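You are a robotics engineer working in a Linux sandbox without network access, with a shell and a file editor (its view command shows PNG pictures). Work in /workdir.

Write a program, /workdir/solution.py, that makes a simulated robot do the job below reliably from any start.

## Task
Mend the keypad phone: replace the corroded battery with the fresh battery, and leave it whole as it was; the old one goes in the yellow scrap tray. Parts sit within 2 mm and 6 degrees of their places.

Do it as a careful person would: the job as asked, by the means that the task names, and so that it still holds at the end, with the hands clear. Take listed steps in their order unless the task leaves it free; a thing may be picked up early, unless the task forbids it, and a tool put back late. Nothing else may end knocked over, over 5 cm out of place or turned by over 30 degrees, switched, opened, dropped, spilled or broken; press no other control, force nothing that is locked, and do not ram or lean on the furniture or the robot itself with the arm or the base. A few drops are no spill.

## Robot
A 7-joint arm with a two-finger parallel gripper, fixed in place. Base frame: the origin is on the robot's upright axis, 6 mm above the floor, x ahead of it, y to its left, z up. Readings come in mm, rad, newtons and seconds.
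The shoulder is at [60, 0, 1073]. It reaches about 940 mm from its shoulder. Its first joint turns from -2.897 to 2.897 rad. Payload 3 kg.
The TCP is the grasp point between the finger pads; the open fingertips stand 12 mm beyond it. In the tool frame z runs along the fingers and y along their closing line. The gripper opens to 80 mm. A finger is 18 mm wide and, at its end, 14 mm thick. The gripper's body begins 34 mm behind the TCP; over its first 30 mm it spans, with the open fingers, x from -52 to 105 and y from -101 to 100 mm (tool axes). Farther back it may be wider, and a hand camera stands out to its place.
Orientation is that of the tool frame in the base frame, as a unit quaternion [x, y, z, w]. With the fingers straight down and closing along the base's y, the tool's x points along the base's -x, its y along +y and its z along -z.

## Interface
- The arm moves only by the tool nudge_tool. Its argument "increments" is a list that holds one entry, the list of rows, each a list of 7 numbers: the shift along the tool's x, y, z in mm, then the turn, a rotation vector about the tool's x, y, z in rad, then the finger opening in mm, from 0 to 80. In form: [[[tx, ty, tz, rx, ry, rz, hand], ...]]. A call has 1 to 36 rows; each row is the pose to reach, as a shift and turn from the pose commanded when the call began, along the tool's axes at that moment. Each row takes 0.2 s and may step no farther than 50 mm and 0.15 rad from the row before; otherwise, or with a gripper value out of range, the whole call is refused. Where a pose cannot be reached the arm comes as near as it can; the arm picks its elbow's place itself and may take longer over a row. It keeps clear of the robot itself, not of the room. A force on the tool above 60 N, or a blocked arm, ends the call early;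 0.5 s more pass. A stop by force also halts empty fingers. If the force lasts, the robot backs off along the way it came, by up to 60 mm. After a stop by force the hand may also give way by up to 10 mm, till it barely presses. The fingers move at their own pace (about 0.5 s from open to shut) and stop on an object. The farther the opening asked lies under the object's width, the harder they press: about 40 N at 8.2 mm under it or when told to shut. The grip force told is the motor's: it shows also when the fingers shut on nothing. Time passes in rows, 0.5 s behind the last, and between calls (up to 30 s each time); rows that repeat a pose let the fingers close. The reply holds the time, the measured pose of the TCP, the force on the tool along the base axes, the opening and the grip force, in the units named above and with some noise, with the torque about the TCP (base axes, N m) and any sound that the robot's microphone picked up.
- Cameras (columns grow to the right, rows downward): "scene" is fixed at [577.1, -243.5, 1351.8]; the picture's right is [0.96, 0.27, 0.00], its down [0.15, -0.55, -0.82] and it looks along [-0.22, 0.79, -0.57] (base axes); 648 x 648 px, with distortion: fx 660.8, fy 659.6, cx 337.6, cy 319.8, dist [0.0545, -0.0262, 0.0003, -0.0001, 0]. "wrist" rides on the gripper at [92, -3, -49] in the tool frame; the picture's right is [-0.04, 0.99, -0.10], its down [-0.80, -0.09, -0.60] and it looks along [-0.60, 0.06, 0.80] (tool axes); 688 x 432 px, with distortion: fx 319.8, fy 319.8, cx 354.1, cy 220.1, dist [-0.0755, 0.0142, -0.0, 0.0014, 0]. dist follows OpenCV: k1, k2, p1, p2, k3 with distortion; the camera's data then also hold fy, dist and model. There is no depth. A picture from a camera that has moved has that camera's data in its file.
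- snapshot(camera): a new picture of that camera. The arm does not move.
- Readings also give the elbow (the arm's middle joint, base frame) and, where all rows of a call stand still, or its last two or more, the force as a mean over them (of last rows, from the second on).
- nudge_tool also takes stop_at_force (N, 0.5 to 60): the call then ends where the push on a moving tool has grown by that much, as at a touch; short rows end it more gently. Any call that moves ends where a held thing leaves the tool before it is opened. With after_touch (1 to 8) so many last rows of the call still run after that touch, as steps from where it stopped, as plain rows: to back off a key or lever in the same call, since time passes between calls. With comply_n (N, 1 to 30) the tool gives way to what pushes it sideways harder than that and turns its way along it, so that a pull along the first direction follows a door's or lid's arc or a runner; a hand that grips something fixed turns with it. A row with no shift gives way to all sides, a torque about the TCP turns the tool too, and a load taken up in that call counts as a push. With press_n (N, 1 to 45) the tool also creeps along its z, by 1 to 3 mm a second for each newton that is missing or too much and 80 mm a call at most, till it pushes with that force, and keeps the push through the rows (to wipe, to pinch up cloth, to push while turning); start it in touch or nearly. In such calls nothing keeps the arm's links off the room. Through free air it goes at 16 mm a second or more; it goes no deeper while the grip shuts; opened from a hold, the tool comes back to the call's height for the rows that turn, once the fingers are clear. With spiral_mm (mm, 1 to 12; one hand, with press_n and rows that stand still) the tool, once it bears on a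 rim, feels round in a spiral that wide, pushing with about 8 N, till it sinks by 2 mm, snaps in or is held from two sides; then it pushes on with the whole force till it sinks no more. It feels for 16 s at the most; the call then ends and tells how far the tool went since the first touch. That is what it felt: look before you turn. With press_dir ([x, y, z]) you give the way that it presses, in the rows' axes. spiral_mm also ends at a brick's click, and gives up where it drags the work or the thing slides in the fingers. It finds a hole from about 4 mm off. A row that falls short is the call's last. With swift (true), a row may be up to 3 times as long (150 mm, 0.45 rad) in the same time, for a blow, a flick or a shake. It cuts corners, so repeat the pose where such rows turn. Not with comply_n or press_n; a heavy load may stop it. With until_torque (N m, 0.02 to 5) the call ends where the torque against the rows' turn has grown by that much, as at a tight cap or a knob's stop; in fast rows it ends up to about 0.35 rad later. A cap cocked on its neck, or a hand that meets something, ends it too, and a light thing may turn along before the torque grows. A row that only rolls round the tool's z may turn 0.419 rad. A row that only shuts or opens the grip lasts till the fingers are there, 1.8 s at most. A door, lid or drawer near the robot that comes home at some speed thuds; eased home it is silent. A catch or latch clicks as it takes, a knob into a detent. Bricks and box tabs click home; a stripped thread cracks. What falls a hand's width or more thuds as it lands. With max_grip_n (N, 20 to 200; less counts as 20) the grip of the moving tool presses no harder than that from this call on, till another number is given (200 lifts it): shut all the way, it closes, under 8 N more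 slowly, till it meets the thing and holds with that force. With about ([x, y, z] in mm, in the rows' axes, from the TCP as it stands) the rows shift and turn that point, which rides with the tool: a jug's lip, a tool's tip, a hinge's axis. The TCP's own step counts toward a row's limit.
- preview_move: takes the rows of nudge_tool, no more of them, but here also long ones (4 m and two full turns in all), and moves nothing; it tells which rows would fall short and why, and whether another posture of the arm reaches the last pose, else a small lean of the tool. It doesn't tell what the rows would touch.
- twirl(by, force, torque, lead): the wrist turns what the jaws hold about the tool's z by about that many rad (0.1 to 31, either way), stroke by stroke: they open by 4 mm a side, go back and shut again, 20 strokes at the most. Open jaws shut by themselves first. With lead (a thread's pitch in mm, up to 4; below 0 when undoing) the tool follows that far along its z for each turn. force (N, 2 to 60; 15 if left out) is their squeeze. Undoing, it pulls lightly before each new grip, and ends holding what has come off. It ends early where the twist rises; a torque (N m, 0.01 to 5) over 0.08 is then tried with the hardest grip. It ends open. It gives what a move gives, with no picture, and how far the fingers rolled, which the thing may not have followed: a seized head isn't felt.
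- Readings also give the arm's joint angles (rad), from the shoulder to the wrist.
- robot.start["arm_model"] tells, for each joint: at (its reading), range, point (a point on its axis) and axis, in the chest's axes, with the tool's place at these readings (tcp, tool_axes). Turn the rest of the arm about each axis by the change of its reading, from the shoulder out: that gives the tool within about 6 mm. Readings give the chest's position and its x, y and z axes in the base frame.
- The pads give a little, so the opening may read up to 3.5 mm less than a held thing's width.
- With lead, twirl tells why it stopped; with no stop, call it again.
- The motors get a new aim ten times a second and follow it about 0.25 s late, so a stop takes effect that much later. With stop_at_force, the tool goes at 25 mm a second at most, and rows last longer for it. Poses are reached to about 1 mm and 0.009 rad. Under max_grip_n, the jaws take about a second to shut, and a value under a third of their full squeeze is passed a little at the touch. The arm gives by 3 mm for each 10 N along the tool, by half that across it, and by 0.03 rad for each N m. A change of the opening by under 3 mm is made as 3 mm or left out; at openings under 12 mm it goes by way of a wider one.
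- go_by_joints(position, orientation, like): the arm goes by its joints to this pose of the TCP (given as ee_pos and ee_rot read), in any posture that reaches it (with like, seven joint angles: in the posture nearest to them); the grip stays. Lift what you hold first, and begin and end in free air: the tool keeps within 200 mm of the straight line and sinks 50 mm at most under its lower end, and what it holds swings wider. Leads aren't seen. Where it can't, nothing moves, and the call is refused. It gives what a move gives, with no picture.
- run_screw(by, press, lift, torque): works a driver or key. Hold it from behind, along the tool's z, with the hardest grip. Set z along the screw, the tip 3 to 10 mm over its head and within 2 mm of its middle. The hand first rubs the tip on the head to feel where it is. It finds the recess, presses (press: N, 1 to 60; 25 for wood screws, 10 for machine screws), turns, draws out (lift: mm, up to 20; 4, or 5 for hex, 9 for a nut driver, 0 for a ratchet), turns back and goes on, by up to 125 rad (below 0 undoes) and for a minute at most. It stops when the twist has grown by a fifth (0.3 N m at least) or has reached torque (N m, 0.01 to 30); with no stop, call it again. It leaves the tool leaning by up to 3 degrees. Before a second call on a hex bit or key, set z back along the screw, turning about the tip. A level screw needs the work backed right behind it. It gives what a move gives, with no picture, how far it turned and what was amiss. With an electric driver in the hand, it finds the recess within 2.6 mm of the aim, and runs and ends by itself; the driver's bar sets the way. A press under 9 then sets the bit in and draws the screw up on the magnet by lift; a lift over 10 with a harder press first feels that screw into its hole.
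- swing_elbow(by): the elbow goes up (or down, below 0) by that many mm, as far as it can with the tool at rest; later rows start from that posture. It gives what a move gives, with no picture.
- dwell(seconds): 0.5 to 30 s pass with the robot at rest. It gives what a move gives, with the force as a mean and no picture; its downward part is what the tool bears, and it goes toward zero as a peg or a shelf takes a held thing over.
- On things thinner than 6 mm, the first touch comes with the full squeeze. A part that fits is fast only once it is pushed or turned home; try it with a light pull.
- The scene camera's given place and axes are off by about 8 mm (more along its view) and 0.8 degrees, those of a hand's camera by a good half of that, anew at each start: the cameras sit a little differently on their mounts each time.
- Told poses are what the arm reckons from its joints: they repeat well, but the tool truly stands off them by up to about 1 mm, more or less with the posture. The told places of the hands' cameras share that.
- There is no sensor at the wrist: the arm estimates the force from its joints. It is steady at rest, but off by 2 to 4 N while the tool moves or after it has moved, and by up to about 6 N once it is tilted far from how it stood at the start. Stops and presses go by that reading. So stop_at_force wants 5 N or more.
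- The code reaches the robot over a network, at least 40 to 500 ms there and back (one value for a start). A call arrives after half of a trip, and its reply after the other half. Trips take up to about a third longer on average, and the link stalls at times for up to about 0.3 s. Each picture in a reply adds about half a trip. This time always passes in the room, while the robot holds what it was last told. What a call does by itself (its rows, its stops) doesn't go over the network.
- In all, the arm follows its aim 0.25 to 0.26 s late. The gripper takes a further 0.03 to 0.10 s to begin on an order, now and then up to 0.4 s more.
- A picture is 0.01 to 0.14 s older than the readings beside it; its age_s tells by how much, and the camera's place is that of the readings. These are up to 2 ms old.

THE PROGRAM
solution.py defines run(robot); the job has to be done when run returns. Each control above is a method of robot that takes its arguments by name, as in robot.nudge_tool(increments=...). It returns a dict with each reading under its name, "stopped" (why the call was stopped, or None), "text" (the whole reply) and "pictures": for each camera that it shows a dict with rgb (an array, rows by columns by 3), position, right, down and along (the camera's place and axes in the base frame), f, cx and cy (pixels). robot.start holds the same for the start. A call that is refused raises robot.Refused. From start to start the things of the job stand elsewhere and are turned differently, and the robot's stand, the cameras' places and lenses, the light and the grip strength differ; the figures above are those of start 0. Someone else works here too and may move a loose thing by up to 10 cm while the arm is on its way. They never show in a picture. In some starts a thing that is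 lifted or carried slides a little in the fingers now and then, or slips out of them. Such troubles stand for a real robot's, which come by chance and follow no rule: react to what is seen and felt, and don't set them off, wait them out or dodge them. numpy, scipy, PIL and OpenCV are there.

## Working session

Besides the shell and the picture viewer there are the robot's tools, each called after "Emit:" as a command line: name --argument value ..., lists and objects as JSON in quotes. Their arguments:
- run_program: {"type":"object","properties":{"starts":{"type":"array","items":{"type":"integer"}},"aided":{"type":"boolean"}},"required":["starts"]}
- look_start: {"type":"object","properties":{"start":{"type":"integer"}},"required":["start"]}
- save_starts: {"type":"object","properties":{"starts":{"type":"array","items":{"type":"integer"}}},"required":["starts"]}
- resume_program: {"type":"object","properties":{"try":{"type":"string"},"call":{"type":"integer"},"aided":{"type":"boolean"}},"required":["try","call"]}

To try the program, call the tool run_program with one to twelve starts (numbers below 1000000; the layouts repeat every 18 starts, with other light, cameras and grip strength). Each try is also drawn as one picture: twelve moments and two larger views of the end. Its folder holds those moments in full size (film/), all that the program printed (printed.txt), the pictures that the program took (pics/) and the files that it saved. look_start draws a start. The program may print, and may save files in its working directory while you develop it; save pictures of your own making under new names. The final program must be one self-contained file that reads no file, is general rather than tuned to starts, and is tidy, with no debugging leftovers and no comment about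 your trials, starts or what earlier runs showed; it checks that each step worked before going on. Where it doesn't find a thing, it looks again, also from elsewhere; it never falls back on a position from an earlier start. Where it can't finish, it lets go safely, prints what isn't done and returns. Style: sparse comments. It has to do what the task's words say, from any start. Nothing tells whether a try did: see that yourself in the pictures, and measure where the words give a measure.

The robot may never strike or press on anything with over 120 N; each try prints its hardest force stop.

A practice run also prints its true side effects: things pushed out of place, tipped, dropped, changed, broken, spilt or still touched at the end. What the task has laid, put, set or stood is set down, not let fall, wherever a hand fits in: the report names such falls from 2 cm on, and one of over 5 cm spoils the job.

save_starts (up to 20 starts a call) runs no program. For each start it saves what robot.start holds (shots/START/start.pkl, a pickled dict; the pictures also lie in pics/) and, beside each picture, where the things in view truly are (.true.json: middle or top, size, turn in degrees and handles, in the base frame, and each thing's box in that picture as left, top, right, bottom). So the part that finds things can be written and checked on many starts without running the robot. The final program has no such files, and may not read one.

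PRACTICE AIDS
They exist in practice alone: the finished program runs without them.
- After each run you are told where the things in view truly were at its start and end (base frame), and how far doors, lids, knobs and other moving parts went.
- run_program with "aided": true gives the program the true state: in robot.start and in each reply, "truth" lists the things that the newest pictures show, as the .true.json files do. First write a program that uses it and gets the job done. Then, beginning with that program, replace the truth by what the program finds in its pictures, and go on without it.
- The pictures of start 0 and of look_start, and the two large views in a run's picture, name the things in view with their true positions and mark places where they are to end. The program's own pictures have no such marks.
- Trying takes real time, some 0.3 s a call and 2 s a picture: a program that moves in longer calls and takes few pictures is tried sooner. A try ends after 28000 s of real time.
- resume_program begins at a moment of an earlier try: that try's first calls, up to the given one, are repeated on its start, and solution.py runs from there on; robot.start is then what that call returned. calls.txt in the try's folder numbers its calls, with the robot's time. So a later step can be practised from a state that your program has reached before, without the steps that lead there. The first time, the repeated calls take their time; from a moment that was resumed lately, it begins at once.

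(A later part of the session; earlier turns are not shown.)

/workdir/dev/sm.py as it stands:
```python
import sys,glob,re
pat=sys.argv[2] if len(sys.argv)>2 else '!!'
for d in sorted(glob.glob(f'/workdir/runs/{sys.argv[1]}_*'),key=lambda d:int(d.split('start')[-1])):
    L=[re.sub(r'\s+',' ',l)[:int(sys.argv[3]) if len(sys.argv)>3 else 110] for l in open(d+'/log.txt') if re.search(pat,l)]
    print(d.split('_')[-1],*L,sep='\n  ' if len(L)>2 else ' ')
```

```bash
cd /workdir/dev && python3 sm.py 039 'turn over|heard|grasp|still|PIC|!!' 150;  python3 data.py 2 0.8 $(for s in 1020 1021; do echo 039_start$s:$(grep PIC ../runs/039_start$s/log.txt | sed 's/.*\/p\([0-9]*\).*/\1/' | paste -sd,); done)
```

```text
start1020
  [19/p8] grasp cover [180. 0.] 0.0 149.23 35.99 
  [26/p9] heard pop 
  [30/p10] !! Trouble: the part slipped out of the fingers. 
  [42/p15] grasp corroded battery [180. 0.] 0.0 150.0 35.25 
  [71/p20] grasp corroded battery [0. 0.] 3.02 31.67 16.64 
  [73/p21] still there [-0.17 0.14 -0.02 0.02 0.13 0.18] 0.98 
  [81/p21] !! Trouble: there is no room to lay down the corroded battery. 
  [82/p21] !! Trouble: there is no room to lay down the corroded battery. 
  [83/p21] !! Trouble: there is no room to lay down the corroded battery. 
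  [84/p21] !! Trouble: there is no room to lay down the corroded battery. 
  [94/p24] grasp corroded battery [0. 0.] 3.05 31.81 15.84 
  [96/p25] still there [ 0.25 -0.06 0.08 -0.06 0.08 -0.31] 1.0 
  [104/p25] !! Trouble: there is no room to lay down the corroded battery. 
  [105/p25] !! Trouble: there is no room to lay down the corroded battery. 
  [106/p25] !! Trouble: there is no room to lay down the corroded battery. 
  [107/p25] !! Trouble: there is no room to lay down the corroded battery. 
  [117/p28] grasp corroded battery [0. 0.] 3.01 31.83 16.77 
  [119/p29] still there [-0.1 -0.03 -0.06 -0.04 0.21 -0.16] 1.0 
  [127/p29] !! Trouble: there is no room to lay down the corroded battery. 
  [128/p29] !! Trouble: there is no room to lay down the corroded battery. 
  [129/p29] !! Trouble: there is no room to lay down the corroded battery. 
  [130/p29] !! Trouble: there is no room to lay down the corroded battery. 
  [140/p32] grasp corroded battery [0. 0.] 3.02 32.13 16.5 
  [142/p33] still there [ 0.01 -0.13 0.01 0.06 0.06 0.01] 0.98 
  [150/p33] !! Trouble: there is no room to lay down the corroded battery. 
  [151/p33] !! Trouble: there is no room to lay down the corroded battery. 
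  [152/p33] !! Trouble: there is no room to lay down the corroded battery. 
  [153/p33] !! Trouble: there is no room to lay down the corroded battery. 
  [163/p36] grasp corroded battery [0. 0.] 3.03 31.88 16.26 
  [165/p37] still there [ 0.34 -0.05 0.05 0. 0.18 -0.27] 0.98 
  [170/p37] !! Trouble: there is no room to lay down the corroded battery. 
  [171/p37] !! Trouble: there is no room to lay down the corroded battery. 
  [172/p37] !! Trouble: there is no room to lay down the corroded battery. 
  [173/p37] !! Trouble: there is no room to lay down the corroded battery. 
  [183/p40] grasp corroded battery [0. 0.] 3.02 31.06 16.5 
  [185/p41] still there [0.1 0.11 0. 0.01 0.2 0.22] 0.97 
  [189/p41] !! Trouble: there is no room to lay down the corroded battery. 
  [190/p41] !! Trouble: there is no room to lay down the corroded battery. 
  [191/p41] !! Trouble: there is no room to lay down the corroded battery. 
  [192/p41] !! Trouble: there is no room to lay down the corroded battery. 
  [202/p44] grasp corroded battery [0. 0.] 3.04 31.07 16.11 
  [204/p45] still there [ 0.22 0.02 0.05 0.04 0.09 -0.19] 1.0 
  [209/p45] !! Trouble: there is no room to lay down the corroded battery. 
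  [210/p45] !! Trouble: there is no room to lay down the corroded battery. 
  [211/p45] !! Trouble: there is no room to lay down the corroded battery. 
  [212/p45] !! Trouble: there is no room to lay down the corroded battery. 
  [222/p48] grasp corroded battery [0. 0.] 3.04 31.22 16.12 
  [224/p49] still there [ 0.2 -0.02 0.07 -0.02 0.05 -0.13] 1.0 
  [228/p49] !! Trouble: there is no room to lay down the corroded battery. 
  [229/p49] !! Trouble: there is no room to lay down the corroded battery. 
  [230/p49] !! Trouble: there is no room to lay down the corroded battery. 
  [231/p49] !! Trouble: there is no room to lay down the corroded battery. 
  [241/p52] grasp corroded battery [0. 0.] 3.03 31.46 16.31 
  [243/p53] still there [0.11 0.24 0.04 0.08 0.13 0.07] 0.99 
  [251/p53] !! Trouble: there is no room to lay down the corroded battery. 
  [252/p53] !! Trouble: there is no room to lay down the corroded battery. 
  [253/p53] !! Trouble: there is no room to lay down the corroded battery. 
  [254/p53] !! Trouble: there is no room to lay down the corroded battery. 
  [264/p56] grasp corroded battery [0. 0.] 3.04 31.45 16.14 
  [266/p57] still there [ 0.44 0.02 0.08 -0.03 0.13 -0.2 ] 0.97 
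  [270/p57] !! Trouble: there is no room to lay down the corroded battery. 
  [271/p57] !! Trouble: there is no room to lay down the corroded battery. 
  [272/p57] !! Trouble: there is no room to lay down the corroded battery. 
  [273/p57] !! Trouble: there is no room to lay down the corroded battery. 
  [283/p60] grasp corroded battery [0. 0.] 3.03 31.49 16.33 
  [285/p61] still there [0.01 0.05 0.01 0.05 0.16 0.14] 0.98 
  [292/p61] !! Trouble: there is no room to lay down the corroded battery. 
  [293/p61] !! Trouble: there is no room to lay down the corroded battery. 
  [294/p61] !! Trouble: there is no room to lay down the corroded battery. 
  [295/p61] !! Trouble: there is no room to lay down the corroded battery. 
  [305/p64] grasp corroded battery [0. 0.] 3.01 31.68 16.73 
  [307/p65] still there [-0.02 -0.1 -0.02 -0.04 0.15 -0.14] 1.0 
  [315/p65] !! Trouble: there is no room to lay down the corroded battery. 
  [316/p65] !! Trouble: there is no room to lay down the corroded battery. 
  [317/p65] !! Trouble: there is no room to lay down the corroded battery. 
  [318/p65] !! Trouble: there is no room to lay down the corroded battery. 
  [328/p68] grasp corroded battery [0. 0.] 3.03 31.98 16.25 
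  [330/p69] still there [ 0.44 -0.21 0.1 0.06 0.02 -0.05] 1.0 
  [338/p69] !! Trouble: there is no room to lay down the corroded battery. 
  [339/p69] !! Trouble: there is no room to lay down the corroded battery. 
  [340/p69] !! Trouble: there is no room to lay down the corroded battery. 
  [341/p69] !! Trouble: there is no room to lay down the corroded battery. 
  [351/p72] grasp corroded battery [0. 0.] 3.03 32.06 16.21 
  [353/p73] still there [ 0.26 0.01 0.05 0.01 0.06 -0.18] 1.0 
  [357/p73] !! Trouble: there is no room to lay down the corroded battery. 
  [358/p73] !! Trouble: there is no room to lay down the corroded battery. 
  [359/p73] !! Trouble: there is no room to lay down the corroded battery. 
  [360/p73] !! Trouble: there is no room to lay down the corroded battery. 
  [370/p76] grasp corroded battery [0. 0.] 3.03 31.14 16.34 
  [372/p77] still there [ 0.31 -0.1 0.04 0.03 0.22 0. ] 1.0 
  [380/p77] !! Trouble: there is no room to lay down the corroded battery. 
  [381/p77] !! Trouble: there is no room to lay down the corroded battery. 
  [382/p77] !! Trouble: there is no room to lay down the corroded battery. 
  [383/p77] !! Trouble: there is no room to lay down the corroded battery. 
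  [393/p80] grasp corroded battery [0. 0.] 3.04 31.43 16.07 
  [395/p81] still there [ 0.46 0. 0.09 0. 0.07 -0.36] 0.98 
  [403/p81] !! Trouble: there is no room to lay down the corroded battery. 
  [404/p81] !! Trouble: there is no room to lay down the corroded battery. 
  [405/p81] !! Trouble: there is no room to lay down the corroded battery. 
  [406/p81] !! Trouble: there is no room to lay down the corroded battery. 
  [416/p84] grasp corroded battery [0. 0.] 3.02 30.94 16.57 
  [418/p85] still there [-0.33 -0.28 -0.05 -0.03 0.15 -0.17] 1.0 
  [426/p85] !! Trouble: there is no room to lay down the corroded battery. 
  [427/p85] !! Trouble: there is no room to lay down the corroded battery. 
  [428/p85] !! Trouble: there is no room to lay down the corroded battery. 
  [429/p85] !! Trouble: there is no room to lay down the corroded battery. 
  [439/p88] grasp corroded battery [0. 0.] 3.02 30.7 16.4 
  [441/p89] still there [ 0.25 -0.11 0.06 0.02 0.07 -0.12] 1.0 
  [449/p89] !! Trouble: there is no room to lay down the corroded battery. 
  [450/p89] !! Trouble: there is no room to lay down the corroded battery. 
  [451/p89] !! Trouble: there is no room to lay down the corroded battery. 
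  [452/p89] !! Trouble: there is no room to lay down the corroded battery. 
  [462/p92] grasp corroded battery [0. 0.] 3.03 31.14 16.34 
  [464/p93] still there [ 0.02 0.11 -0.01 -0.03 0.13 -0.2 ] 1.0 
  [472/p93] !! Trouble: there is no room to lay down the corroded battery. 
  [473/p93] !! Trouble: there is no room to lay down the corroded battery. 
  [474/p93] !! Trouble: there is no room to lay down the corroded battery. 
  [475/p93] !! Trouble: there is no room to lay down the corroded battery. 
  [485/p96] grasp corroded battery [0. 0.] 3.04 30.97 16.09 
  [487/p97] still there [ 0.42 -0.03 0.05 -0.03 0.2 -0.08] 0.99 
  [495/p97] !! Trouble: there is no room to lay down the corroded battery. 
  [496/p97] !! Trouble: there is no room to lay down the corroded battery. 
  [497/p97] !! Trouble: there is no room to lay down the corroded battery. 
  [498/p97] !! Trouble: there is no room to lay down the corroded battery. 
  [504/p98] PIC 
  [510/p101] grasp cover [180. 40.] 20.31 146.89 9.65 
  [516/p101] !! Trouble: the cover lay awkwardly and had to be pushed aside. 
  [524/p104] grasp cover [ 0. 40.] 20.31 65.75 9.63 
  [530/p104] !! Trouble: the cover lay awkwardly and had to be pushed aside. 
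  [538/p107] grasp cover [0. 0.] 23.0 23.56 17.5 
  [544/p107] !! Trouble: the cover lay awkwardly and had to be pushed aside. 
  [552/p110] grasp cover [0. 0.] 3.0 32.21 17.76 
  [554/p111] still there [-0.31 -0.03 0.15 0.01 -0.1 0.08] 1.0 
  [559/p111] !! Trouble: there is no room to lay down the cover. 
  [560/p111] !! Trouble: there is no room to lay down the cover. 
  [561/p111] !! Trouble: there is no room to lay down the cover. 
  [562/p111] !! Trouble: there is no room to lay down the cover. 
  [572/p114] grasp cover [0. 0.] 3.0 31.62 17.41 
  [574/p115] still there [-0.14 -0.14 0.17 0.08 -0.14 0.04] 1.0 
  [582/p115] !! Trouble: there is no room to lay down the cover. 
  [583/p115] !! Trouble: there is no room to lay down the cover. 
  [584/p115] !! Trouble: there is no room to lay down the cover. 
  [585/p115] !! Trouble: there is no room to lay down the cover. 
  [595/p118] grasp cover [0. 0.] 3.0 31.68 17.63 
  [597/p119] still there [-0.16 -0. 0.22 0.02 -0.2 0.01] 1.0 
  [605/p119] !! Trouble: there is no room to lay down the cover. 
  [606/p119] !! Trouble: there is no room to lay down the cover. 
  [607/p119] !! Trouble: there is no room to lay down the cover. 
  [608/p119] !! Trouble: there is no room to lay down the cover. 
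  [618/p122] grasp cover [0. 0.] 3.0 31.52 17.63 
  [620/p123] still there [-0.34 -0.05 0.09 0.03 -0.17 -0.03] 1.0 
  [628/p123] !! Trouble: there is no room to lay down the cover. 
  [629/p123] !! Trouble: there is no room to lay down the cover. 
  [630/p123] !! Trouble: there is no room to lay down the cover. 
  [631/p123] !! Trouble: there is no room to lay down the cover. 
  [641/p126] grasp cover [0. 0.] 3.0 32.19 17.51 
  [643/p127] still there [-0.18 0.18 0.24 0.05 -0.16 0.02] 1.0 
  [651/p127] !! Trouble: there is no room to lay down the cover. 
  [652/p127] !! Trouble: there is no room to lay down the cover. 
  [653/p127] !! Trouble: there is no room to lay down the cover. 
  [654/p127] !! Trouble: there is no room to lay down the cover. 
  [664/p130] grasp cover [0. 0.] 3.0 32.75 18.15 
  [666/p131] still there [-0.22 0.11 0.02 -0.01 -0.08 0.07] 1.0 
  [672/p131] !! Trouble: there is no room to lay down the cover. 
  [673/p131] !! Trouble: there is no room to lay down the cover. 
  [674/p131] !! Trouble: there is no room to lay down the cover. 
  [675/p131] !! Trouble: there is no room to lay down the cover. 
  [685/p134] grasp cover [0. 0.] 3.0 32.64 17.66 
  [687/p135] still there [-0.18 0.02 0.09 0.01 -0.09 0.06] 1.0 
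  [695/p135] !! Trouble: there is no room to lay down the cover. 
  [696/p135] !! Trouble: there is no room to lay down the cover. 
  [697/p135] !! Trouble: there is no room to lay down the cover. 
  [698/p135] !! Trouble: there is no room to lay down the cover. 
  [708/p138] grasp cover [0. 0.] 3.0 32.53 17.69 
  [710/p139] still there [-0.39 0.23 0.07 0.06 -0.04 0.03] 1.0 
  [718/p139] !! Trouble: there is no room to lay down the cover. 
  [719/p139] !! Trouble: there is no room to lay down the cover. 
  [720/p139] !! Trouble: there is no room to lay down the cover. 
  [721/p139] !! Trouble: there is no room to lay down the cover. 
  [731/p142] grasp cover [0. 0.] 3.0 32.55 17.56 
  [733/p143] still there [ 0.08 -0.05 0.19 0.03 -0.1 0.03] 1.0 
  [741/p143] !! Trouble: there is no room to lay down the cover. 
  [742/p143] !! Trouble: there is no room to lay down the cover. 
  [743/p143] !! Trouble: there is no room to lay down the cover. 
  [744/p143] !! Trouble: there is no room to lay down the cover. 
  [754/p146] grasp cover [0. 0.] 3.0 32.79 17.64 
  [756/p147] still there [-0.22 -0.01 0.2 0.05 -0.21 -0.01] 1.0 
  [761/p147] !! Trouble: there is no room to lay down the cover. 
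  [762/p147] !! Trouble: there is no room to lay down the cover. 
  [763/p147] !! Trouble: there is no room to lay down the cover. 
  [764/p147] !! Trouble: there is no room to lay down the cover. 
  [774/p150] grasp cover [0. 0.] 3.0 32.63 17.56 
  [776/p151] still there [-0.27 0.27 0.12 0.03 0. 0.05] 1.0 
  [784/p151] !! Trouble: there is no room to lay down the cover. 
  [785/p151] !! Trouble: there is no room to lay down the cover. 
  [786/p151] !! Trouble: there is no room to lay down the cover. 
  [787/p151] !! Trouble: there is no room to lay down the cover. 
  [797/p154] grasp cover [0. 0.] 3.0 32.8 17.8 
  [799/p155] still there [-0.16 0.19 0.02 -0.01 -0.04 -0.03] 1.0 
  [807/p155] !! Trouble: there is no room to lay down the cover. 
  [808/p155] !! Trouble: there is no room to lay down the cover. 
  [809/p155] !! Trouble: there is no room to lay down the cover. 
  [810/p155] !! Trouble: there is no room to lay down the cover. 
  [820/p158] grasp cover [0. 0.] 3.0 32.05 17.68 
  [822/p159] still there [-0.31 0.16 0.17 0.03 -0.14 -0. ] 1.0 
  [830/p159] !! Trouble: there is no room to lay down the cover. 
  [831/p159] !! Trouble: there is no room to lay down the cover. 
  [832/p159] !! Trouble: there is no room to lay down the cover. 
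  [833/p159] !! Trouble: there is no room to lay down the cover. 
  [843/p162] grasp cover [0. 0.] 3.0 31.86 17.62 
  [845/p163] still there [-0.16 0.06 0.19 0.05 -0.16 0.05] 1.0 
  [851/p163] !! Trouble: there is no room to lay down the cover. 
  [852/p163] !! Trouble: there is no room to lay down the cover. 
  [853/p163] !! Trouble: there is no room to lay down the cover. 
  [854/p163] !! Trouble: there is no room to lay down the cover. 
  [864/p166] grasp cover [0. 0.] 3.0 32.17 17.73 
  [866/p167] still there [-0.3 -0.04 0.05 0.05 -0.1 0.01] 1.0 
  [874/p167] !! Trouble: there is no room to lay down the cover. 
  [875/p167] !! Trouble: there is no room to lay down the cover. 
  [876/p167] !! Trouble: there is no room to lay down the cover. 
  [877/p167] !! Trouble: there is no room to lay down the cover. 
  [886/p170] grasp cover [0. 0.] 3.0 37.88 25.27 
  [888/p171] still there [-0.12 0.12 0.24 0.06 -0.17 -0.01] 1.0 
  [896/p171] !! Trouble: there is no room to lay down the cover. 
  [897/p171] !! Trouble: there is no room to lay down the cover. 
  [898/p171] !! Trouble: there is no room to lay down the cover. 
  [899/p171] !! Trouble: there is no room to lay down the cover. 
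  [909/p174] grasp cover [0. 0.] 3.0 38.57 25.24 
  [911/p175] still there [-0.11 0.27 0.29 0.1 -0.23 -0.09] 1.0 
  [919/p175] !! Trouble: the part slipped out of the fingers. 
  [923/p176] PIC 
start1021
  [19/p8] grasp cover [180. 0.] 0.0 99.01 40.71 
  [31/p9] heard pop 
  [51/p15] grasp corroded battery [180. 0.] 0.0 100.02 40.27 
  [79/p20] grasp corroded battery [180. 0.] 3.07 58.37 15.27 
  [81/p21] still there [ 0.12 -0.04 -0.05 -0.03 -0.18 0.06] 1.0 
  [98/p24] grasp corroded battery [180. 40.] 0.35 61.73 8.61 
  [100/p25] still there [ 0.23 -0.24 0.03 -0.03 -0.05 -0.03] 1.0 
  [104/p25] turn over 2.3 [ 330.5 769.2 767.8 -163.7 73.2] [ 325.8 767.7 789.3 -163.6 146.8] 
  [104/p25] !! Trouble: there is no free way for the hand. 
  [118/p28] grasp corroded battery [180. 40.] 0.35 17.39 8.51 
  [120/p29] still there [ 0.22 -0.17 0.06 -0.02 0.01 0.04] 1.0 
  [127/p29] turn over 2.16 [ 330.4 769.1 767.8 -163.7 73.3] [ 325.8 767.7 789.3 -163.6 146.8] 
  [127/p29] !! Trouble: there is no free way for the hand. 
  [141/p32] grasp corroded battery [180. 40.] 0.35 61.57 8.63 
  [143/p33] still there [ 0.08 -0.1 0.05 -0.02 0. -0.04] 1.0 
  [147/p33] turn over 2.3 [ 330.3 769.3 767.8 -164.5 73.2] [ 325.8 767.7 789.4 -163.6 146.8] 
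  [147/p33] !! Trouble: there is no free way for the hand. 
  [161/p36] grasp corroded battery [180. 40.] 0.36 18.15 8.3 
  [163/p37] still there [ 0.14 0.19 0.06 -0.01 -0. -0.04] 1.0 
  [168/p37] turn over 2.21 [ 330.4 768.7 767.8 -163. 73.3] [ 325.8 767.7 788.7 -163.6 146.8] 
  [168/p37] !! Trouble: there is no free way for the hand. 
  [182/p40] grasp corroded battery [180. 40.] 0.37 59.52 8.23 
  [184/p41] still there [ 0.14 -0.06 0.1 -0.03 0.08 -0.04] 1.0 
  [192/p41] turn over 2.26 [ 330.3 768.7 767.8 -162.4 72.8] [ 325.8 767.7 789.8 -163.6 146.8] 
  [192/p41] !! Trouble: there is no free way for the hand. 
  [206/p44] grasp corroded battery [180. 40.] 0.35 17.22 8.69 
  [208/p45] still there [ 0.28 0.01 0.02 -0.01 -0.04 0.09] 1.0 
  [216/p45] turn over 2.15 [ 330.4 769.2 767.9 -162.2 73.3] [ 325.8 767.7 789.4 -163.6 146.8] 
  [216/p45] !! Trouble: there is no free way for the hand. 
  [230/p48] grasp corroded battery [180. 40.] 0.35 58.3 8.61 
  [232/p49] still there [ 0.12 -0.17 0.01 -0.01 -0.06 0.16] 1.0 
  [240/p49] turn over 2.38 [ 329.8 768.3 767.8 -163.7 73.4] [ 325.8 767.7 788.4 -163.6 146.8] 
  [240/p49] !! Trouble: there is no free way for the hand. 
  [254/p52] grasp corroded battery [180. 40.] 0.34 19.03 8.81 
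  [256/p53] still there [ 0.25 -0.18 0.01 -0.01 -0.06 0.08] 1.0 
  [264/p53] turn over 2.15 [ 330.4 768.9 767.8 -163.8 73.1] [ 325.8 767.7 789.3 -163.6 146.8] 
  [264/p53] !! Trouble: there is no free way for the hand. 
  [278/p56] grasp corroded battery [180. 40.] 0.35 61.92 8.54 
  [280/p57] still there [-0.03 0.11 0.03 -0.02 -0.03 -0.05] 1.0 
  [288/p57] turn over 2.28 [ 330.6 769. 767.8 -164.5 73.1] [ 325.8 767.7 789.6 -163.6 146.8] 
  [288/p57] !! Trouble: there is no free way for the hand. 
  [302/p60] grasp corroded battery [180. 40.] 0.35 18.59 8.69 
  [304/p61] still there [-0.07 -0.01 0.03 -0.03 -0.02 -0.05] 1.0 
  [312/p61] turn over 2.23 [ 330.4 769.4 767.8 -163.3 73.3] [ 325.8 767.7 788.4 -163.6 146.8] 
  [312/p61] !! Trouble: there is no free way for the hand. 
  [326/p64] grasp corroded battery [180. 40.] 0.36 60.7 8.44 
  [328/p65] still there [-0.02 -0.21 0.05 -0.02 -0.01 0.03] 1.0 
  [336/p65] turn over 2.31 [ 330.2 768.5 767.9 -164.3 73.5] [ 325.8 767.7 789.2 -163.6 146.8] 
  [336/p65] !! Trouble: there is no free way for the hand. 
  [350/p68] grasp corroded battery [180. 40.] 0.36 18.7 8.38 
  [352/p69] still there [ 0.34 0.01 0.09 -0. 0.05 -0.06] 1.0 
  [360/p69] turn over 2.16 [ 330.7 768.8 767.8 -163.4 73.2] [ 325.8 767.7 789.3 -163.6 146.8] 
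  [360/p69] !! Trouble: there is no free way for the hand. 
  [374/p72] grasp corroded battery [180. 40.] 0.35 61.07 8.71 
  [376/p73] still there [ 0.15 0.03 0.05 -0. -0.01 0.05] 1.0 
  [384/p73] turn over 2.31 [ 330.4 769.6 767.9 -164.6 73.2] [ 325.8 767.7 789.3 -163.6 146.8] 
  [384/p73] !! Trouble: there is no free way for the hand. 
  [398/p76] grasp corroded battery [180. 40.] 0.35 19.27 8.5 
  [400/p77] still there [ 0.16 -0.14 0.08 -0.01 0.04 0.13] 1.0 
  [408/p77] turn over 2.12 [ 330.7 769.2 767.8 -164.4 72.8] [ 325.8 767.7 789.7 -163.6 146.8] 
  [408/p77] !! Trouble: there is no free way for the hand. 
  [422/p80] grasp corroded battery [180. 40.] 0.35 61.46 8.53 
  [424/p81] still there [ 0.01 -0.18 0.02 -0.02 -0.06 0.07] 1.0 
  [432/p81] turn over 2.23 [ 330.6 768.5 767.9 -162.6 73.1] [ 325.8 767.7 790.2 -163.6 146.8] 
  [432/p81] !! Trouble: there is no free way for the hand. 
  [446/p84] grasp corroded battery [180. 40.] 0.36 17.32 8.26 
  [448/p85] still there [ 0.44 0.2 0.09 -0.01 0.04 0.11] 1.0 
  [456/p85] turn over 2.21 [ 330. 769. 767.8 -162.9 72.9] [ 325.8 767.7 788.7 -163.6 146.8] 
  [456/p85] !! Trouble: there is no free way for the hand. 
  [470/p88] grasp corroded battery [180. 40.] 0.33 61.48 8.99 
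  [472/p89] still there [ 0.16 -0.28 -0.01 -0.04 -0.09 -0.06] 1.0 
  [480/p89] !! Trouble: the part slipped out of the fingers. 
  [488/p92] grasp corroded battery [180. 40.] 0.35 61.21 8.66 
  [490/p93] still there [ 0.06 -0.16 0.02 -0.03 -0.06 0.03] 1.0 
  [494/p93] turn over 2.3 [ 330.6 769.2 767.8 -164.1 73.4] [ 325.8 767.7 789.4 -163.6 146.8] 
  [494/p93] !! Trouble: there is no free way for the hand. 
  [508/p96] grasp corroded battery [180. 40.] 0.36 17.96 8.43 
  [510/p97] still there [ 0. -0.1 0.1 -0.03 0.08 -0.03] 1.0 
  [518/p97] turn over 2.15 [ 330. 769.1 767.8 -163. 73.3] [ 325.8 767.7 789.4 -163.6 146.8] 
  [518/p97] !! Trouble: there is no free way for the hand. 
  [530/p98] PIC 
  [550/p108] grasp cover [180. 0.] 23.0 239.31 25.54 
  [552/p109] still there [ 0.02 -0.17 -0.09 -0.03 -0.22 0. ] 0.99 
  [560/p109] !! Trouble: there is no room to lay down the cover. 
  [561/p109] !! Trouble: there is no room to lay down the cover. 
  [562/p109] !! Trouble: there is no room to lay down the cover. 
  [563/p109] !! Trouble: there is no room to lay down the cover. 
  [573/p112] grasp cover [180. 0.] 23.0 239.4 25.26 
  [575/p113] still there [-0.27 0.12 -0.01 -0.07 -0.15 -0. ] 0.96 
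  [583/p113] !! Trouble: there is no room to lay down the cover. 
  [584/p113] !! Trouble: there is no room to lay down the cover. 
  [585/p113] !! Trouble: there is no room to lay down the cover. 
  [586/p113] !! Trouble: there is no room to lay down the cover. 
  [596/p116] grasp cover [180. 0.] 23.0 240.22 25.49 
  [598/p117] still there [-0.19 0.03 -0.18 -0.05 -0.27 0.01] 0.98 
  [603/p117] !! Trouble: there is no room to lay down the cover. 
  [604/p117] !! Trouble: there is no room to lay down the cover. 
  [605/p117] !! Trouble: there is no room to lay down the cover. 
  [606/p117] !! Trouble: there is no room to lay down the cover. 
  [616/p120] grasp cover [180. 0.] 23.0 239.35 25.46 
  [618/p121] still there [ 0.21 0.21 -0.21 -0.04 -0.18 -0.01] 0.98 
  [626/p121] !! Trouble: there is no room to lay down the cover. 
  [627/p121] !! Trouble: there is no room to lay down the cover. 
  [628/p121] !! Trouble: there is no room to lay down the cover. 
  [629/p121] !! Trouble: there is no room to lay down the cover. 
  [639/p124] grasp cover [180. 0.] 23.0 239.61 25.53 
  [641/p125] still there [ 0.2 -0.18 -0.21 0.01 -0.19 -0.02] 0.98 
  [649/p125] !! Trouble: the part slipped out of the fingers. 
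  [657/p128] grasp cover [180. 0.] 23.0 241.91 25.33 
  [659/p129] still there [ 0.04 -0.26 0.03 0.06 -0.07 -0.01] 0.99 
  [664/p129] !! Trouble: there is no room to lay down the cover. 
  [665/p129] !! Trouble: there is no room to lay down the cover. 
  [666/p129] !! Trouble: there is no room to lay down the cover. 
  [667/p129] !! Trouble: there is no room to lay down the cover. 
  [677/p132] grasp cover [180. 0.] 23.0 242.0 25.42 
  [679/p133] still there [-0.1 -0.22 -0.01 -0.03 -0.13 -0. ] 0.96 
  [687/p133] !! Trouble: there is no room to lay down the cover. 
  [688/p133] !! Trouble: there is no room to lay down the cover. 
  [689/p133] !! Trouble: there is no room to lay down the cover. 
  [690/p133] !! Trouble: there is no room to lay down the cover. 
  [700/p136] grasp cover [180. 0.] 23.0 240.85 25.57 
  [702/p137] still there [ 0.05 -0.14 -0.2 0.02 -0.23 -0.01] 0.99 
  [710/p137] !! Trouble: there is no room to lay down the cover. 
  [711/p137] !! Trouble: there is no room to lay down the cover. 
  [712/p137] !! Trouble: there is no room to lay down the cover. 
  [713/p137] !! Trouble: there is no room to lay down the cover. 
  [723/p140] grasp cover [180. 0.] 23.0 240.82 25.41 
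  [725/p141] still there [ 0.05 -0. -0.13 -0.03 -0.17 -0.01] 0.97 
  [733/p141] !! Trouble: there is no room to lay down the cover. 
  [734/p141] !! Trouble: there is no room to lay down the cover. 
  [735/p141] !! Trouble: there is no room to lay down the cover. 
  [736/p141] !! Trouble: there is no room to lay down the cover. 
  [746/p144] grasp cover [180. 0.] 23.0 240.78 25.35 
  [748/p145] still there [ 0.04 0.07 -0.05 0.01 -0.15 0.05] 0.99 
  [756/p145] !! Trouble: there is no room to lay down the cover. 
  [757/p145] !! Trouble: there is no room to lay down the cover. 
  [758/p145] !! Trouble: there is no room to lay down the cover. 
  [759/p145] !! Trouble: there is no room to lay down the cover. 
  [769/p148] grasp cover [180. 0.] 23.0 241.36 25.39 
  [771/p149] still there [-0.11 -0.02 0.04 0.02 -0.13 -0. ] 0.99 
  [779/p149] !! Trouble: there is no room to lay down the cover. 
  [780/p149] !! Trouble: there is no room to lay down the cover. 
  [781/p149] !! Trouble: there is no room to lay down the cover. 
  [782/p149] !! Trouble: there is no room to lay down the cover. 
  [792/p152] grasp cover [180. 0.] 23.0 240.76 25.27 
  [794/p153] still there [-0.06 -0.11 -0.05 0.04 -0.12 0.02] 0.99 
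  [802/p153] !! Trouble: the part slipped out of the fingers. 
  [810/p156] grasp cover [180. 0.] 23.0 240.87 25.45 
  [812/p157] still there [-0.15 0.03 -0.03 0.03 -0.2 -0.04] 0.98 
  [820/p157] !! Trouble: there is no room to lay down the cover. 
  [821/p157] !! Trouble: there is no room to lay down the cover. 
  [822/p157] !! Trouble: there is no room to lay down the cover. 
  [823/p157] !! Trouble: there is no room to lay down the cover. 
  [833/p160] grasp cover [180. 0.] 23.0 240.41 25.57 
  [835/p161] still there [ 0.05 -0.01 -0.2 0.02 -0.24 -0.01] 0.98 
  [843/p161] !! Trouble: there is no room to lay down the cover. 
  [844/p161] !! Trouble: there is no room to lay down the cover. 
  [845/p161] !! Trouble: there is no room to lay down the cover. 
  [846/p161] !! Trouble: there is no room to lay down the cover. 
  [856/p164] grasp cover [180. 0.] 23.0 240.3 25.47 
  [858/p165] still there [ 0.25 -0.04 -0.23 0.04 -0.21 0.03] 0.98 
  [866/p165] !! Trouble: there is no room to lay down the cover. 
  [867/p165] !! Trouble: there is no room to lay down the cover. 
  [868/p165] !! Trouble: there is no room to lay down the cover. 
  [869/p165] !! Trouble: there is no room to lay down the cover. 
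  [879/p168] grasp cover [180. 0.] 23.0 240.29 25.38 
  [881/p169] still there [-0.11 -0.13 0. -0.02 -0.12 -0.04] 0.98 
  [885/p169] !! Trouble: there is no room to lay down the cover. 
  [886/p169] !! Trouble: there is no room to lay down the cover. 
  [887/p169] !! Trouble: there is no room to lay down the cover. 
  [888/p169] !! Trouble: there is no room to lay down the cover. 
  [898/p172] grasp cover [180. 0.] 23.0 240.85 25.2 
  [900/p173] still there [-0.03 0.12 0.08 0. -0.11 -0.03] 0.99 
  [908/p173] !! Trouble: there is no room to lay down the cover. 
  [909/p173] !! Trouble: there is no room to lay down the cover. 
  [910/p173] !! Trouble: there is no room to lay down the cover. 
  [911/p173] !! Trouble: there is no room to lay down the cover. 
  [921/p176] grasp cover [180. 0.] 23.0 239.26 25.43 
  [923/p177] still there [ 0.15 0.13 -0.14 0.05 -0.12 0.05] 0.95 
  [927/p177] !! Trouble: there is no room to lay down the cover. 
  [928/p177] !! Trouble: there is no room to lay down the cover. 
  [929/p177] !! Trouble: there is no room to lay down the cover. 
  [930/p177] !! Trouble: there is no room to lay down the cover. 
  [940/p180] grasp cover [180. 0.] 23.0 239.11 25.46 
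  [942/p181] still there [ 0.07 -0.1 -0.08 0.02 -0.12 -0.01] 0.99 
  [950/p181] !! Trouble: there is no room to lay down the cover. 
  [951/p181] !! Trouble: there is no room to lay down the cover. 
  [952/p181] !! Trouble: there is no room to lay down the cover. 
  [953/p181] !! Trouble: there is no room to lay down the cover. 
  [963/p184] grasp cover [180. 0.] 23.0 239.11 25.3 
  [965/p185] still there [-0.22 -0.18 0.1 0.01 -0.05 0.03] 0.98 
  [973/p185] !! Trouble: there is no room to lay down the cover. 
  [974/p185] !! Trouble: there is no room to lay down the cover. 
  [975/p185] !! Trouble: there is no room to lay down the cover. 
  [976/p185] !! Trouble: there is no room to lay down the cover. 
  [982/p186] PIC 
```

```bash
cd /workdir; wc -l src/*.py; cat src/a_geometry.py src/b_fit.py
```

```text
  110 src/a_geometry.py
  234 src/b_fit.py
  223 src/c_find.py
  189 src/d_arm.py
  269 src/e_bench.py
  482 src/f_job.py
 1507 total
"""Swap the battery of a keypad phone that lies face down in a jig.

Lengths are in mm. A part's frame has its origin in the middle of its top face,
x toward the phone's lens end and z out of that face.
"""
import re
from contextlib import suppress
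from dataclasses import dataclass
from itertools import combinations, product

import cv2
import numpy as np
from scipy import ndimage
from scipy.spatial.transform import Rotation

UP = np.array([0.0, 0.0, 1.0])

# Length, width and height at nominal size; the true scale is measured on the phone.
PHONE = np.array([108.0, 46.15, 14.7])
HEAD = np.array([28.4, 46.15, 6.9])
COVER = np.array([78.9, 46.2, 6.7])
BATTERY = np.array([51.3, 32.9, 5.3])
TRAY = np.array([122.0, 96.0, 25.0])
LENS_X = 41.55
GRILLE_X = -28.0
BAND_X = 15.0
COVER_SEAT = np.array([-14.55, 0.0, 0.0])
BATTERY_SEAT = np.array([-10.8, 0.0, -1.8])
JIG_HEIGHT = 31.0
BATTERY_STAND = np.array([28.0, 24.0, 14.0])

# The jig's plate and blocks and the open phone, each as its x and its size from the table up.
JIG_BOXES = [(0, (147, 96, 8.5)), (0, (123, 24, 22)), (-38, (16, 66, 22)), (38, (16, 66, 22)),
             (0, (108, 46, 24.3)), (39.8, (28.4, 46, JIG_HEIGHT))]

# Points on the gripper's body, its camera and the wrist, in the tool frame.
HAND = np.array([[x, y, -34.0] for x in (-28, 28) for y in (-101, -50, 0, 50, 101)]
                + [[x, y, z] for x, z in ((108, -34), (68, -34), (-52, -45)) for y in (-24, 24)]
                + [[x, y, z] for x in (-65, 65) for y in (-65, 65) for z in (-130, -300)])


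class Trouble(Exception):
    """A step that could not be done."""


def flat(angle):
    return np.array([np.cos(angle), np.sin(angle), 0.0])


def wrap(angle):
    return (angle + np.pi) % (2 * np.pi) - np.pi


def unit(v):
    return v / np.maximum(np.linalg.norm(v, axis=-1, keepdims=True), 1e-9)


def rigid(rotation, position):
    pose = np.eye(4)
    pose[:3, :3], pose[:3, 3] = rotation, position
    return pose


def level(position, yaw=0.0):
    return rigid(Rotation.from_euler("z", yaw).as_matrix(), position)


def turned(yaw):
    return level(np.zeros(3), yaw)


def offset(step):
    """The pose for a shift and a rotation vector."""
    return rigid(cv2.Rodrigues(np.array(step[3:6], float))[0], step[:3])


def step_between(a, b):
    """Shift and rotation vector from pose a to pose b, in a's axes."""
    change = np.linalg.inv(a) @ b
    return np.r_[change[:3, 3], Rotation.from_matrix(change[:3, :3]).as_rotvec()]


def moved(pose, shift):
    return rigid(pose[:3, :3], pose[:3, 3] + shift)


def at_height(pose, z):
    return moved(pose, (z - pose[2, 3]) * UP)


def apply(pose, points):
    return np.asarray(points) @ pose[:3, :3].T + pose[:3, 3]


def yaw_of(pose):
    return np.arctan2(pose[1, 0], pose[0, 0])


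def levelled(pose):
    return level(pose[:3, 3], yaw_of(pose))


def tilt_of(pose):
    return np.arccos(np.clip(pose[2, 2], -1, 1))


def apart(a, b):
    return np.linalg.norm(a[:2, 3] - b[:2, 3])




# ---------------------------------------------------------------- measuring by edges

class View:
    """A picture with its camera; mount corrects the camera's told pose."""

    def __init__(self, picture, mount=np.zeros(6)):
        self.rgb = np.asarray(picture["rgb"], np.float32)
        axes = np.column_stack([picture[k] for k in ("right", "down", "along")])
        self.told = rigid(Rotation.from_matrix(axes).as_matrix(), picture["position"])
        self.focal = np.array([picture["f"], picture.get("fy", picture["f"])])
        self.centre = np.array([picture["cx"], picture["cy"]])
        self.dist = np.array(picture.get("dist", np.zeros(5)), float)
        self.mount = mount
        self.hidden = np.zeros(self.rgb.shape[:2], np.uint8)

    @property
    def pose(self):
        return self.told @ offset(self.mount)

    @property
    def eye(self):
        return self.pose[:3, 3]

    def project(self, points):
        return self.pixels(apply(np.linalg.inv(self.pose), points))

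    def pixels(self, local):
        xy = local[..., :2] / np.maximum(local[..., 2:], 1.0)
        x, y = xy[..., 0], xy[..., 1]
        r2 = np.minimum(x * x + y * y, 3.5)
        k1, k2, p1, p2, k3 = self.dist
        radial = np.maximum(1 + r2 * (k1 + r2 * (k2 + r2 * k3)), 0.7)
        skew = np.stack([2 * p1 * x * y + p2 * (r2 + 2 * x * x),
                         2 * p2 * x * y + p1 * (r2 + 2 * y * y)], -1)
        return (xy * radial[..., None] + np.clip(skew, -0.1, 0.1)) * self.focal + self.centre

    def rays(self, pixels):
        lens = (np.reshape(pixels, (-1, 1, 2)) - self.centre) / self.focal
        xy = cv2.undistortPointsIter(lens, np.eye(3), self.dist, None, None,
                                     (cv2.TERM_CRITERIA_COUNT, 20, 0))[:, 0]
        return unit(np.c_[xy, np.ones(len(xy))] @ self.pose[:3, :3].T)

    def on_plane(self, pixels, z):
        rays = self.rays(pixels)
        return self.eye + rays * (z - self.eye[2]) / np.minimum(rays[:, 2:], -1e-3)

    def shows(self, pixels, margin=1):
        far = np.array(self.rgb.shape[1::-1]) - 1 - margin
        inside = np.clip(pixels, margin, far)
        column, row = np.moveaxis(inside.astype(int), -1, 0)
        return (inside == pixels).all(-1) & (self.hidden[row, column] == 0)

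    def hide(self, solid):
        outline = cv2.convexHull(np.clip(self.project(solid), -3000, 3000).astype(np.int32))
        cv2.fillConvexPoly(self.hidden, outline, 1)

    def sample(self, pixels):
        return cv2.remap(self.rgb, pixels.astype(np.float32), None, cv2.INTER_CUBIC,
                         borderMode=cv2.BORDER_REPLICATE).clip(0)

    def flatten(self, pose, half, step):
        """The picture laid on a pose's xy plane, half[i] steps each way, and where it is valid."""
        x, y = np.meshgrid(*(np.arange(-h, h + 1) * step for h in half))
        pixels = self.project(apply(pose, np.dstack([x, y, 0 * x])))
        return self.sample(pixels), self.shows(pixels)


def redness(rgb):
    return (rgb[..., 0] - rgb[..., 1]) / (rgb[..., 0] + rgb[..., 1] + 12)


def ring(length, width, radius, z=0.0, x=0.0):
    """A rounded rectangle, anticlockwise from above."""
    corners = []
    for k, (sx, sy) in enumerate([(1, 1), (-1, 1), (-1, -1), (1, -1)]):
        a = (k + np.linspace(0, 1, 8)) * np.pi / 2
        corners.append(np.c_[x + sx * (length / 2 - radius) + radius * np.cos(a),
                             sy * (width / 2 - radius) + radius * np.sin(a), np.full(8, z)])
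    return np.vstack(corners)


def rounded_box(size, corner, top, bottom, x=0.0):
    """Points on a box with rounded corners and rounded top and bottom edges."""
    layers = []
    for a in np.linspace(0, np.pi / 2, 6):
        for inset, z in ((top * (1 - np.cos(a)), top * (np.sin(a) - 1)),
                         (bottom * (1 - np.cos(a)), bottom * (1 - np.sin(a)) - size[2])):
            layers.append(ring(size[0] - 2 * inset, size[1] - 2 * inset, corner - inset, z, x))
    return np.vstack(layers)


def trace(line, spacing=1.5, closed=True):
    """Evenly spaced points and tangents along a line."""
    line = np.array(line, float)
    if closed:
        line = np.vstack([line, line[:1]])
    run = np.r_[0, np.cumsum(np.linalg.norm(np.diff(line, axis=0), axis=1) + 1e-9)]
    marks = np.arange(spacing / 2, run[-1], spacing)
    before, points, after = (np.column_stack([np.interp(marks + d, run, c) for c in line.T])
                             for d in (-0.3, 0, 0.3))
    return points, unit(after - before)


def silhouette(solid, eye):
    """The outline of a convex solid, anticlockwise as the eye sees it."""
    back = unit(eye - solid.mean(0))
    right = unit(np.cross([0.3, 1.0, 0.01], back))
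    rays = solid - eye
    seen = np.c_[rays @ right, rays @ np.cross(back, right)] / -(rays @ back)[:, None]
    return trace(solid[cv2.convexHull(seen.astype(np.float32), returnPoints=False)[:, 0]])


PHONE_SOLID = rounded_box(PHONE, 6.0, 1.2, 1.8)
HEAD_SOLID = rounded_box(HEAD, 6.0, 1.2, 0.5, (PHONE[0] - HEAD[0]) / 2)
COVER_SOLID = rounded_box(COVER, 5.9, 1.1, 0.9)
BATTERY_SOLID = rounded_box(BATTERY, 1.6, 0.4, 0.6)
LENS_EDGE = (*trace(ring(6.16, 6.16, 3.08, 0.3, LENS_X)[::-1], 0.7), "light")
BAND_EDGE = (*trace([[BAND_X, -14, 0], [BAND_X, 14, 0]], 1.0, closed=False), "light")
TOP_EDGE = (*trace(ring(*BATTERY[:2], 1.5)), "any")


# Each model lists (points, tangents, kind); the red or light side is on the left.
def phone_edges(eye):
    points, tangents = silhouette(PHONE_SOLID, eye)
    x, y, z = np.abs(points).T
    behind_blocks = (z > 7) & (((x > 25) & (x < 50)) | (y < 15))
    return [(points[~behind_blocks], tangents[~behind_blocks], "red"), LENS_EDGE]


def head_edges(eye):
    points, tangents = silhouette(HEAD_SOLID, eye)
    upper = points[:, 2] > -5
    return [(points[upper], tangents[upper], "red"), LENS_EDGE]


def cover_edges(eye):
    return [(*silhouette(COVER_SOLID, eye), "red")]


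def fresh_edges(eye):
    return [(*silhouette(BATTERY_SOLID, eye), "light"), BAND_EDGE]


def corroded_edges(eye):
    return [TOP_EDGE]


def find_edges(view, pixels, along, kind, reach):
    """How far outward each edge lies from its pixel, and whether there is one."""
    outward = np.c_[-along[:, 1], along[:, 0]]
    steps = np.arange(-reach - 2.5, reach + 2.6, 0.5)
    line = pixels[:, None] + outward[:, None] * steps[:, None]
    colour = sum(view.sample(line + along[:, None] * k) for k in (-1, 0, 1)) / 3
    smooth = ndimage.gaussian_filter1d(colour, 1.2, axis=1)
    inner, outer = smooth[:, 1:-9], smooth[:, 9:-1]
    falls = -2 * ndimage.gaussian_filter1d(colour, 1.5, axis=1, order=1)
    if kind == "red":
        fall = falls[..., 0] - falls[..., 1]
        merit = np.where(redness(inner) > 0.1, np.clip(redness(inner) - redness(outer), 0, 0.4), 0)
        merit *= np.clip((0.32 - redness(outer)) / 0.15, 0, 1)
    elif kind == "light":
        fall = -2 * ndimage.gaussian_filter1d(colour.min(-1), 1.5, axis=1, order=1)
        merit = np.clip(1 - (outer.min(-1) + 8) / (inner.min(-1) + 8), 0, 0.6)
    else:
        fall, merit = np.abs(falls).max(-1), 1.0
    left, middle, right = fall[:, 4:-6], fall[:, 5:-5], fall[:, 6:-4]
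    peak = (middle >= left) & (middle > right) & (middle > 2.5) & (merit > 0.1)
    score = peak * merit * np.sqrt(np.abs(middle)) * (1 - 0.4 * (steps[5:-5] / reach) ** 2)
    rows, best = np.arange(len(pixels)), score.argmax(1)
    a, b, c = left[rows, best], middle[rows, best], right[rows, best]
    distance = steps[5:-5][best] + 0.25 * (a - c) / np.minimum(a - 2 * b + c, -1e-6)
    return distance, outward, score[rows, best] > 0


@dataclass
class Fit:
    pose: np.ndarray
    scale: float
    mount: np.ndarray
    support: float


def fit(model, views, pose, scale, slack, scale_slack=0.0, mount_slack=np.zeros(6),
        reaches=(10, 6, 4, 3, 2, 2)):
    """Pull a model's edges onto those in the views.

    The slacks tell how far each value is expected to be off.
    Support is the share of edges that were found.
    """
    spread = np.maximum(np.r_[slack, scale_slack, mount_slack], 1e-7)
    probes = np.diag([1e-2] * 3 + [1e-4] * 4 + [1e-2] * 3 + [1e-4] * 3)
    state, support = np.zeros(13), 0.0

    def to_camera(view, x):
        return np.linalg.inv(view.told @ offset(view.mount + x[7:])) @ pose @ offset(x)

    def draw(view, points, x):
        return view.pixels(apply(to_camera(view, x), points * (scale + x[6])))

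    for reach in reaches:
        slopes, gaps, sought = [], [], 0
        for view in views:
            eye = np.linalg.inv(to_camera(view, state))[:3, 3] / (scale + state[6])
            for points, tangents, kind in model(eye):
                pixels = draw(view, points, state)
                keep = view.shows(pixels, 4)
                if not keep.any():
                    continue
                points, pixels = points[keep], pixels[keep]
                along = unit(draw(view, points + 0.1 * tangents[keep], state) - pixels)
                gap, outward, found = find_edges(view, pixels, along, kind, reach)
                slope = np.zeros((len(points), 13))
                for k in np.flatnonzero(spread > 1e-7):
                    shift = draw(view, points, state + probes[k]) - pixels
                    slope[:, k] = (shift * outward).sum(1) / probes[k, k]
                slopes.append(slope[found])
                gaps.append(gap[found])
                sought += len(points)
        if sum(map(len, gaps)) < 15:
            support = 0.0
            break
        slope, gap, change = np.vstack(slopes) * spread, np.concatenate(gaps), np.zeros(13)
        for width in np.linspace(reach, max(0.5, reach / 5), 5):
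            weight = 0.5 / (1 + ((gap - slope @ change) / width) ** 2) ** 2
            change = np.linalg.solve(slope.T * weight @ slope + np.eye(13),
                                     slope.T * weight @ gap - state / spread)
        state += change * spread
        support = (np.abs(gap - slope @ change) < 1.0).sum() / sought
        fit.res = gap - slope @ change; fit.sought = sought  #DEV
    return Fit(pose @ offset(state), scale + state[6], views[0].mount + state[7:], support)
```

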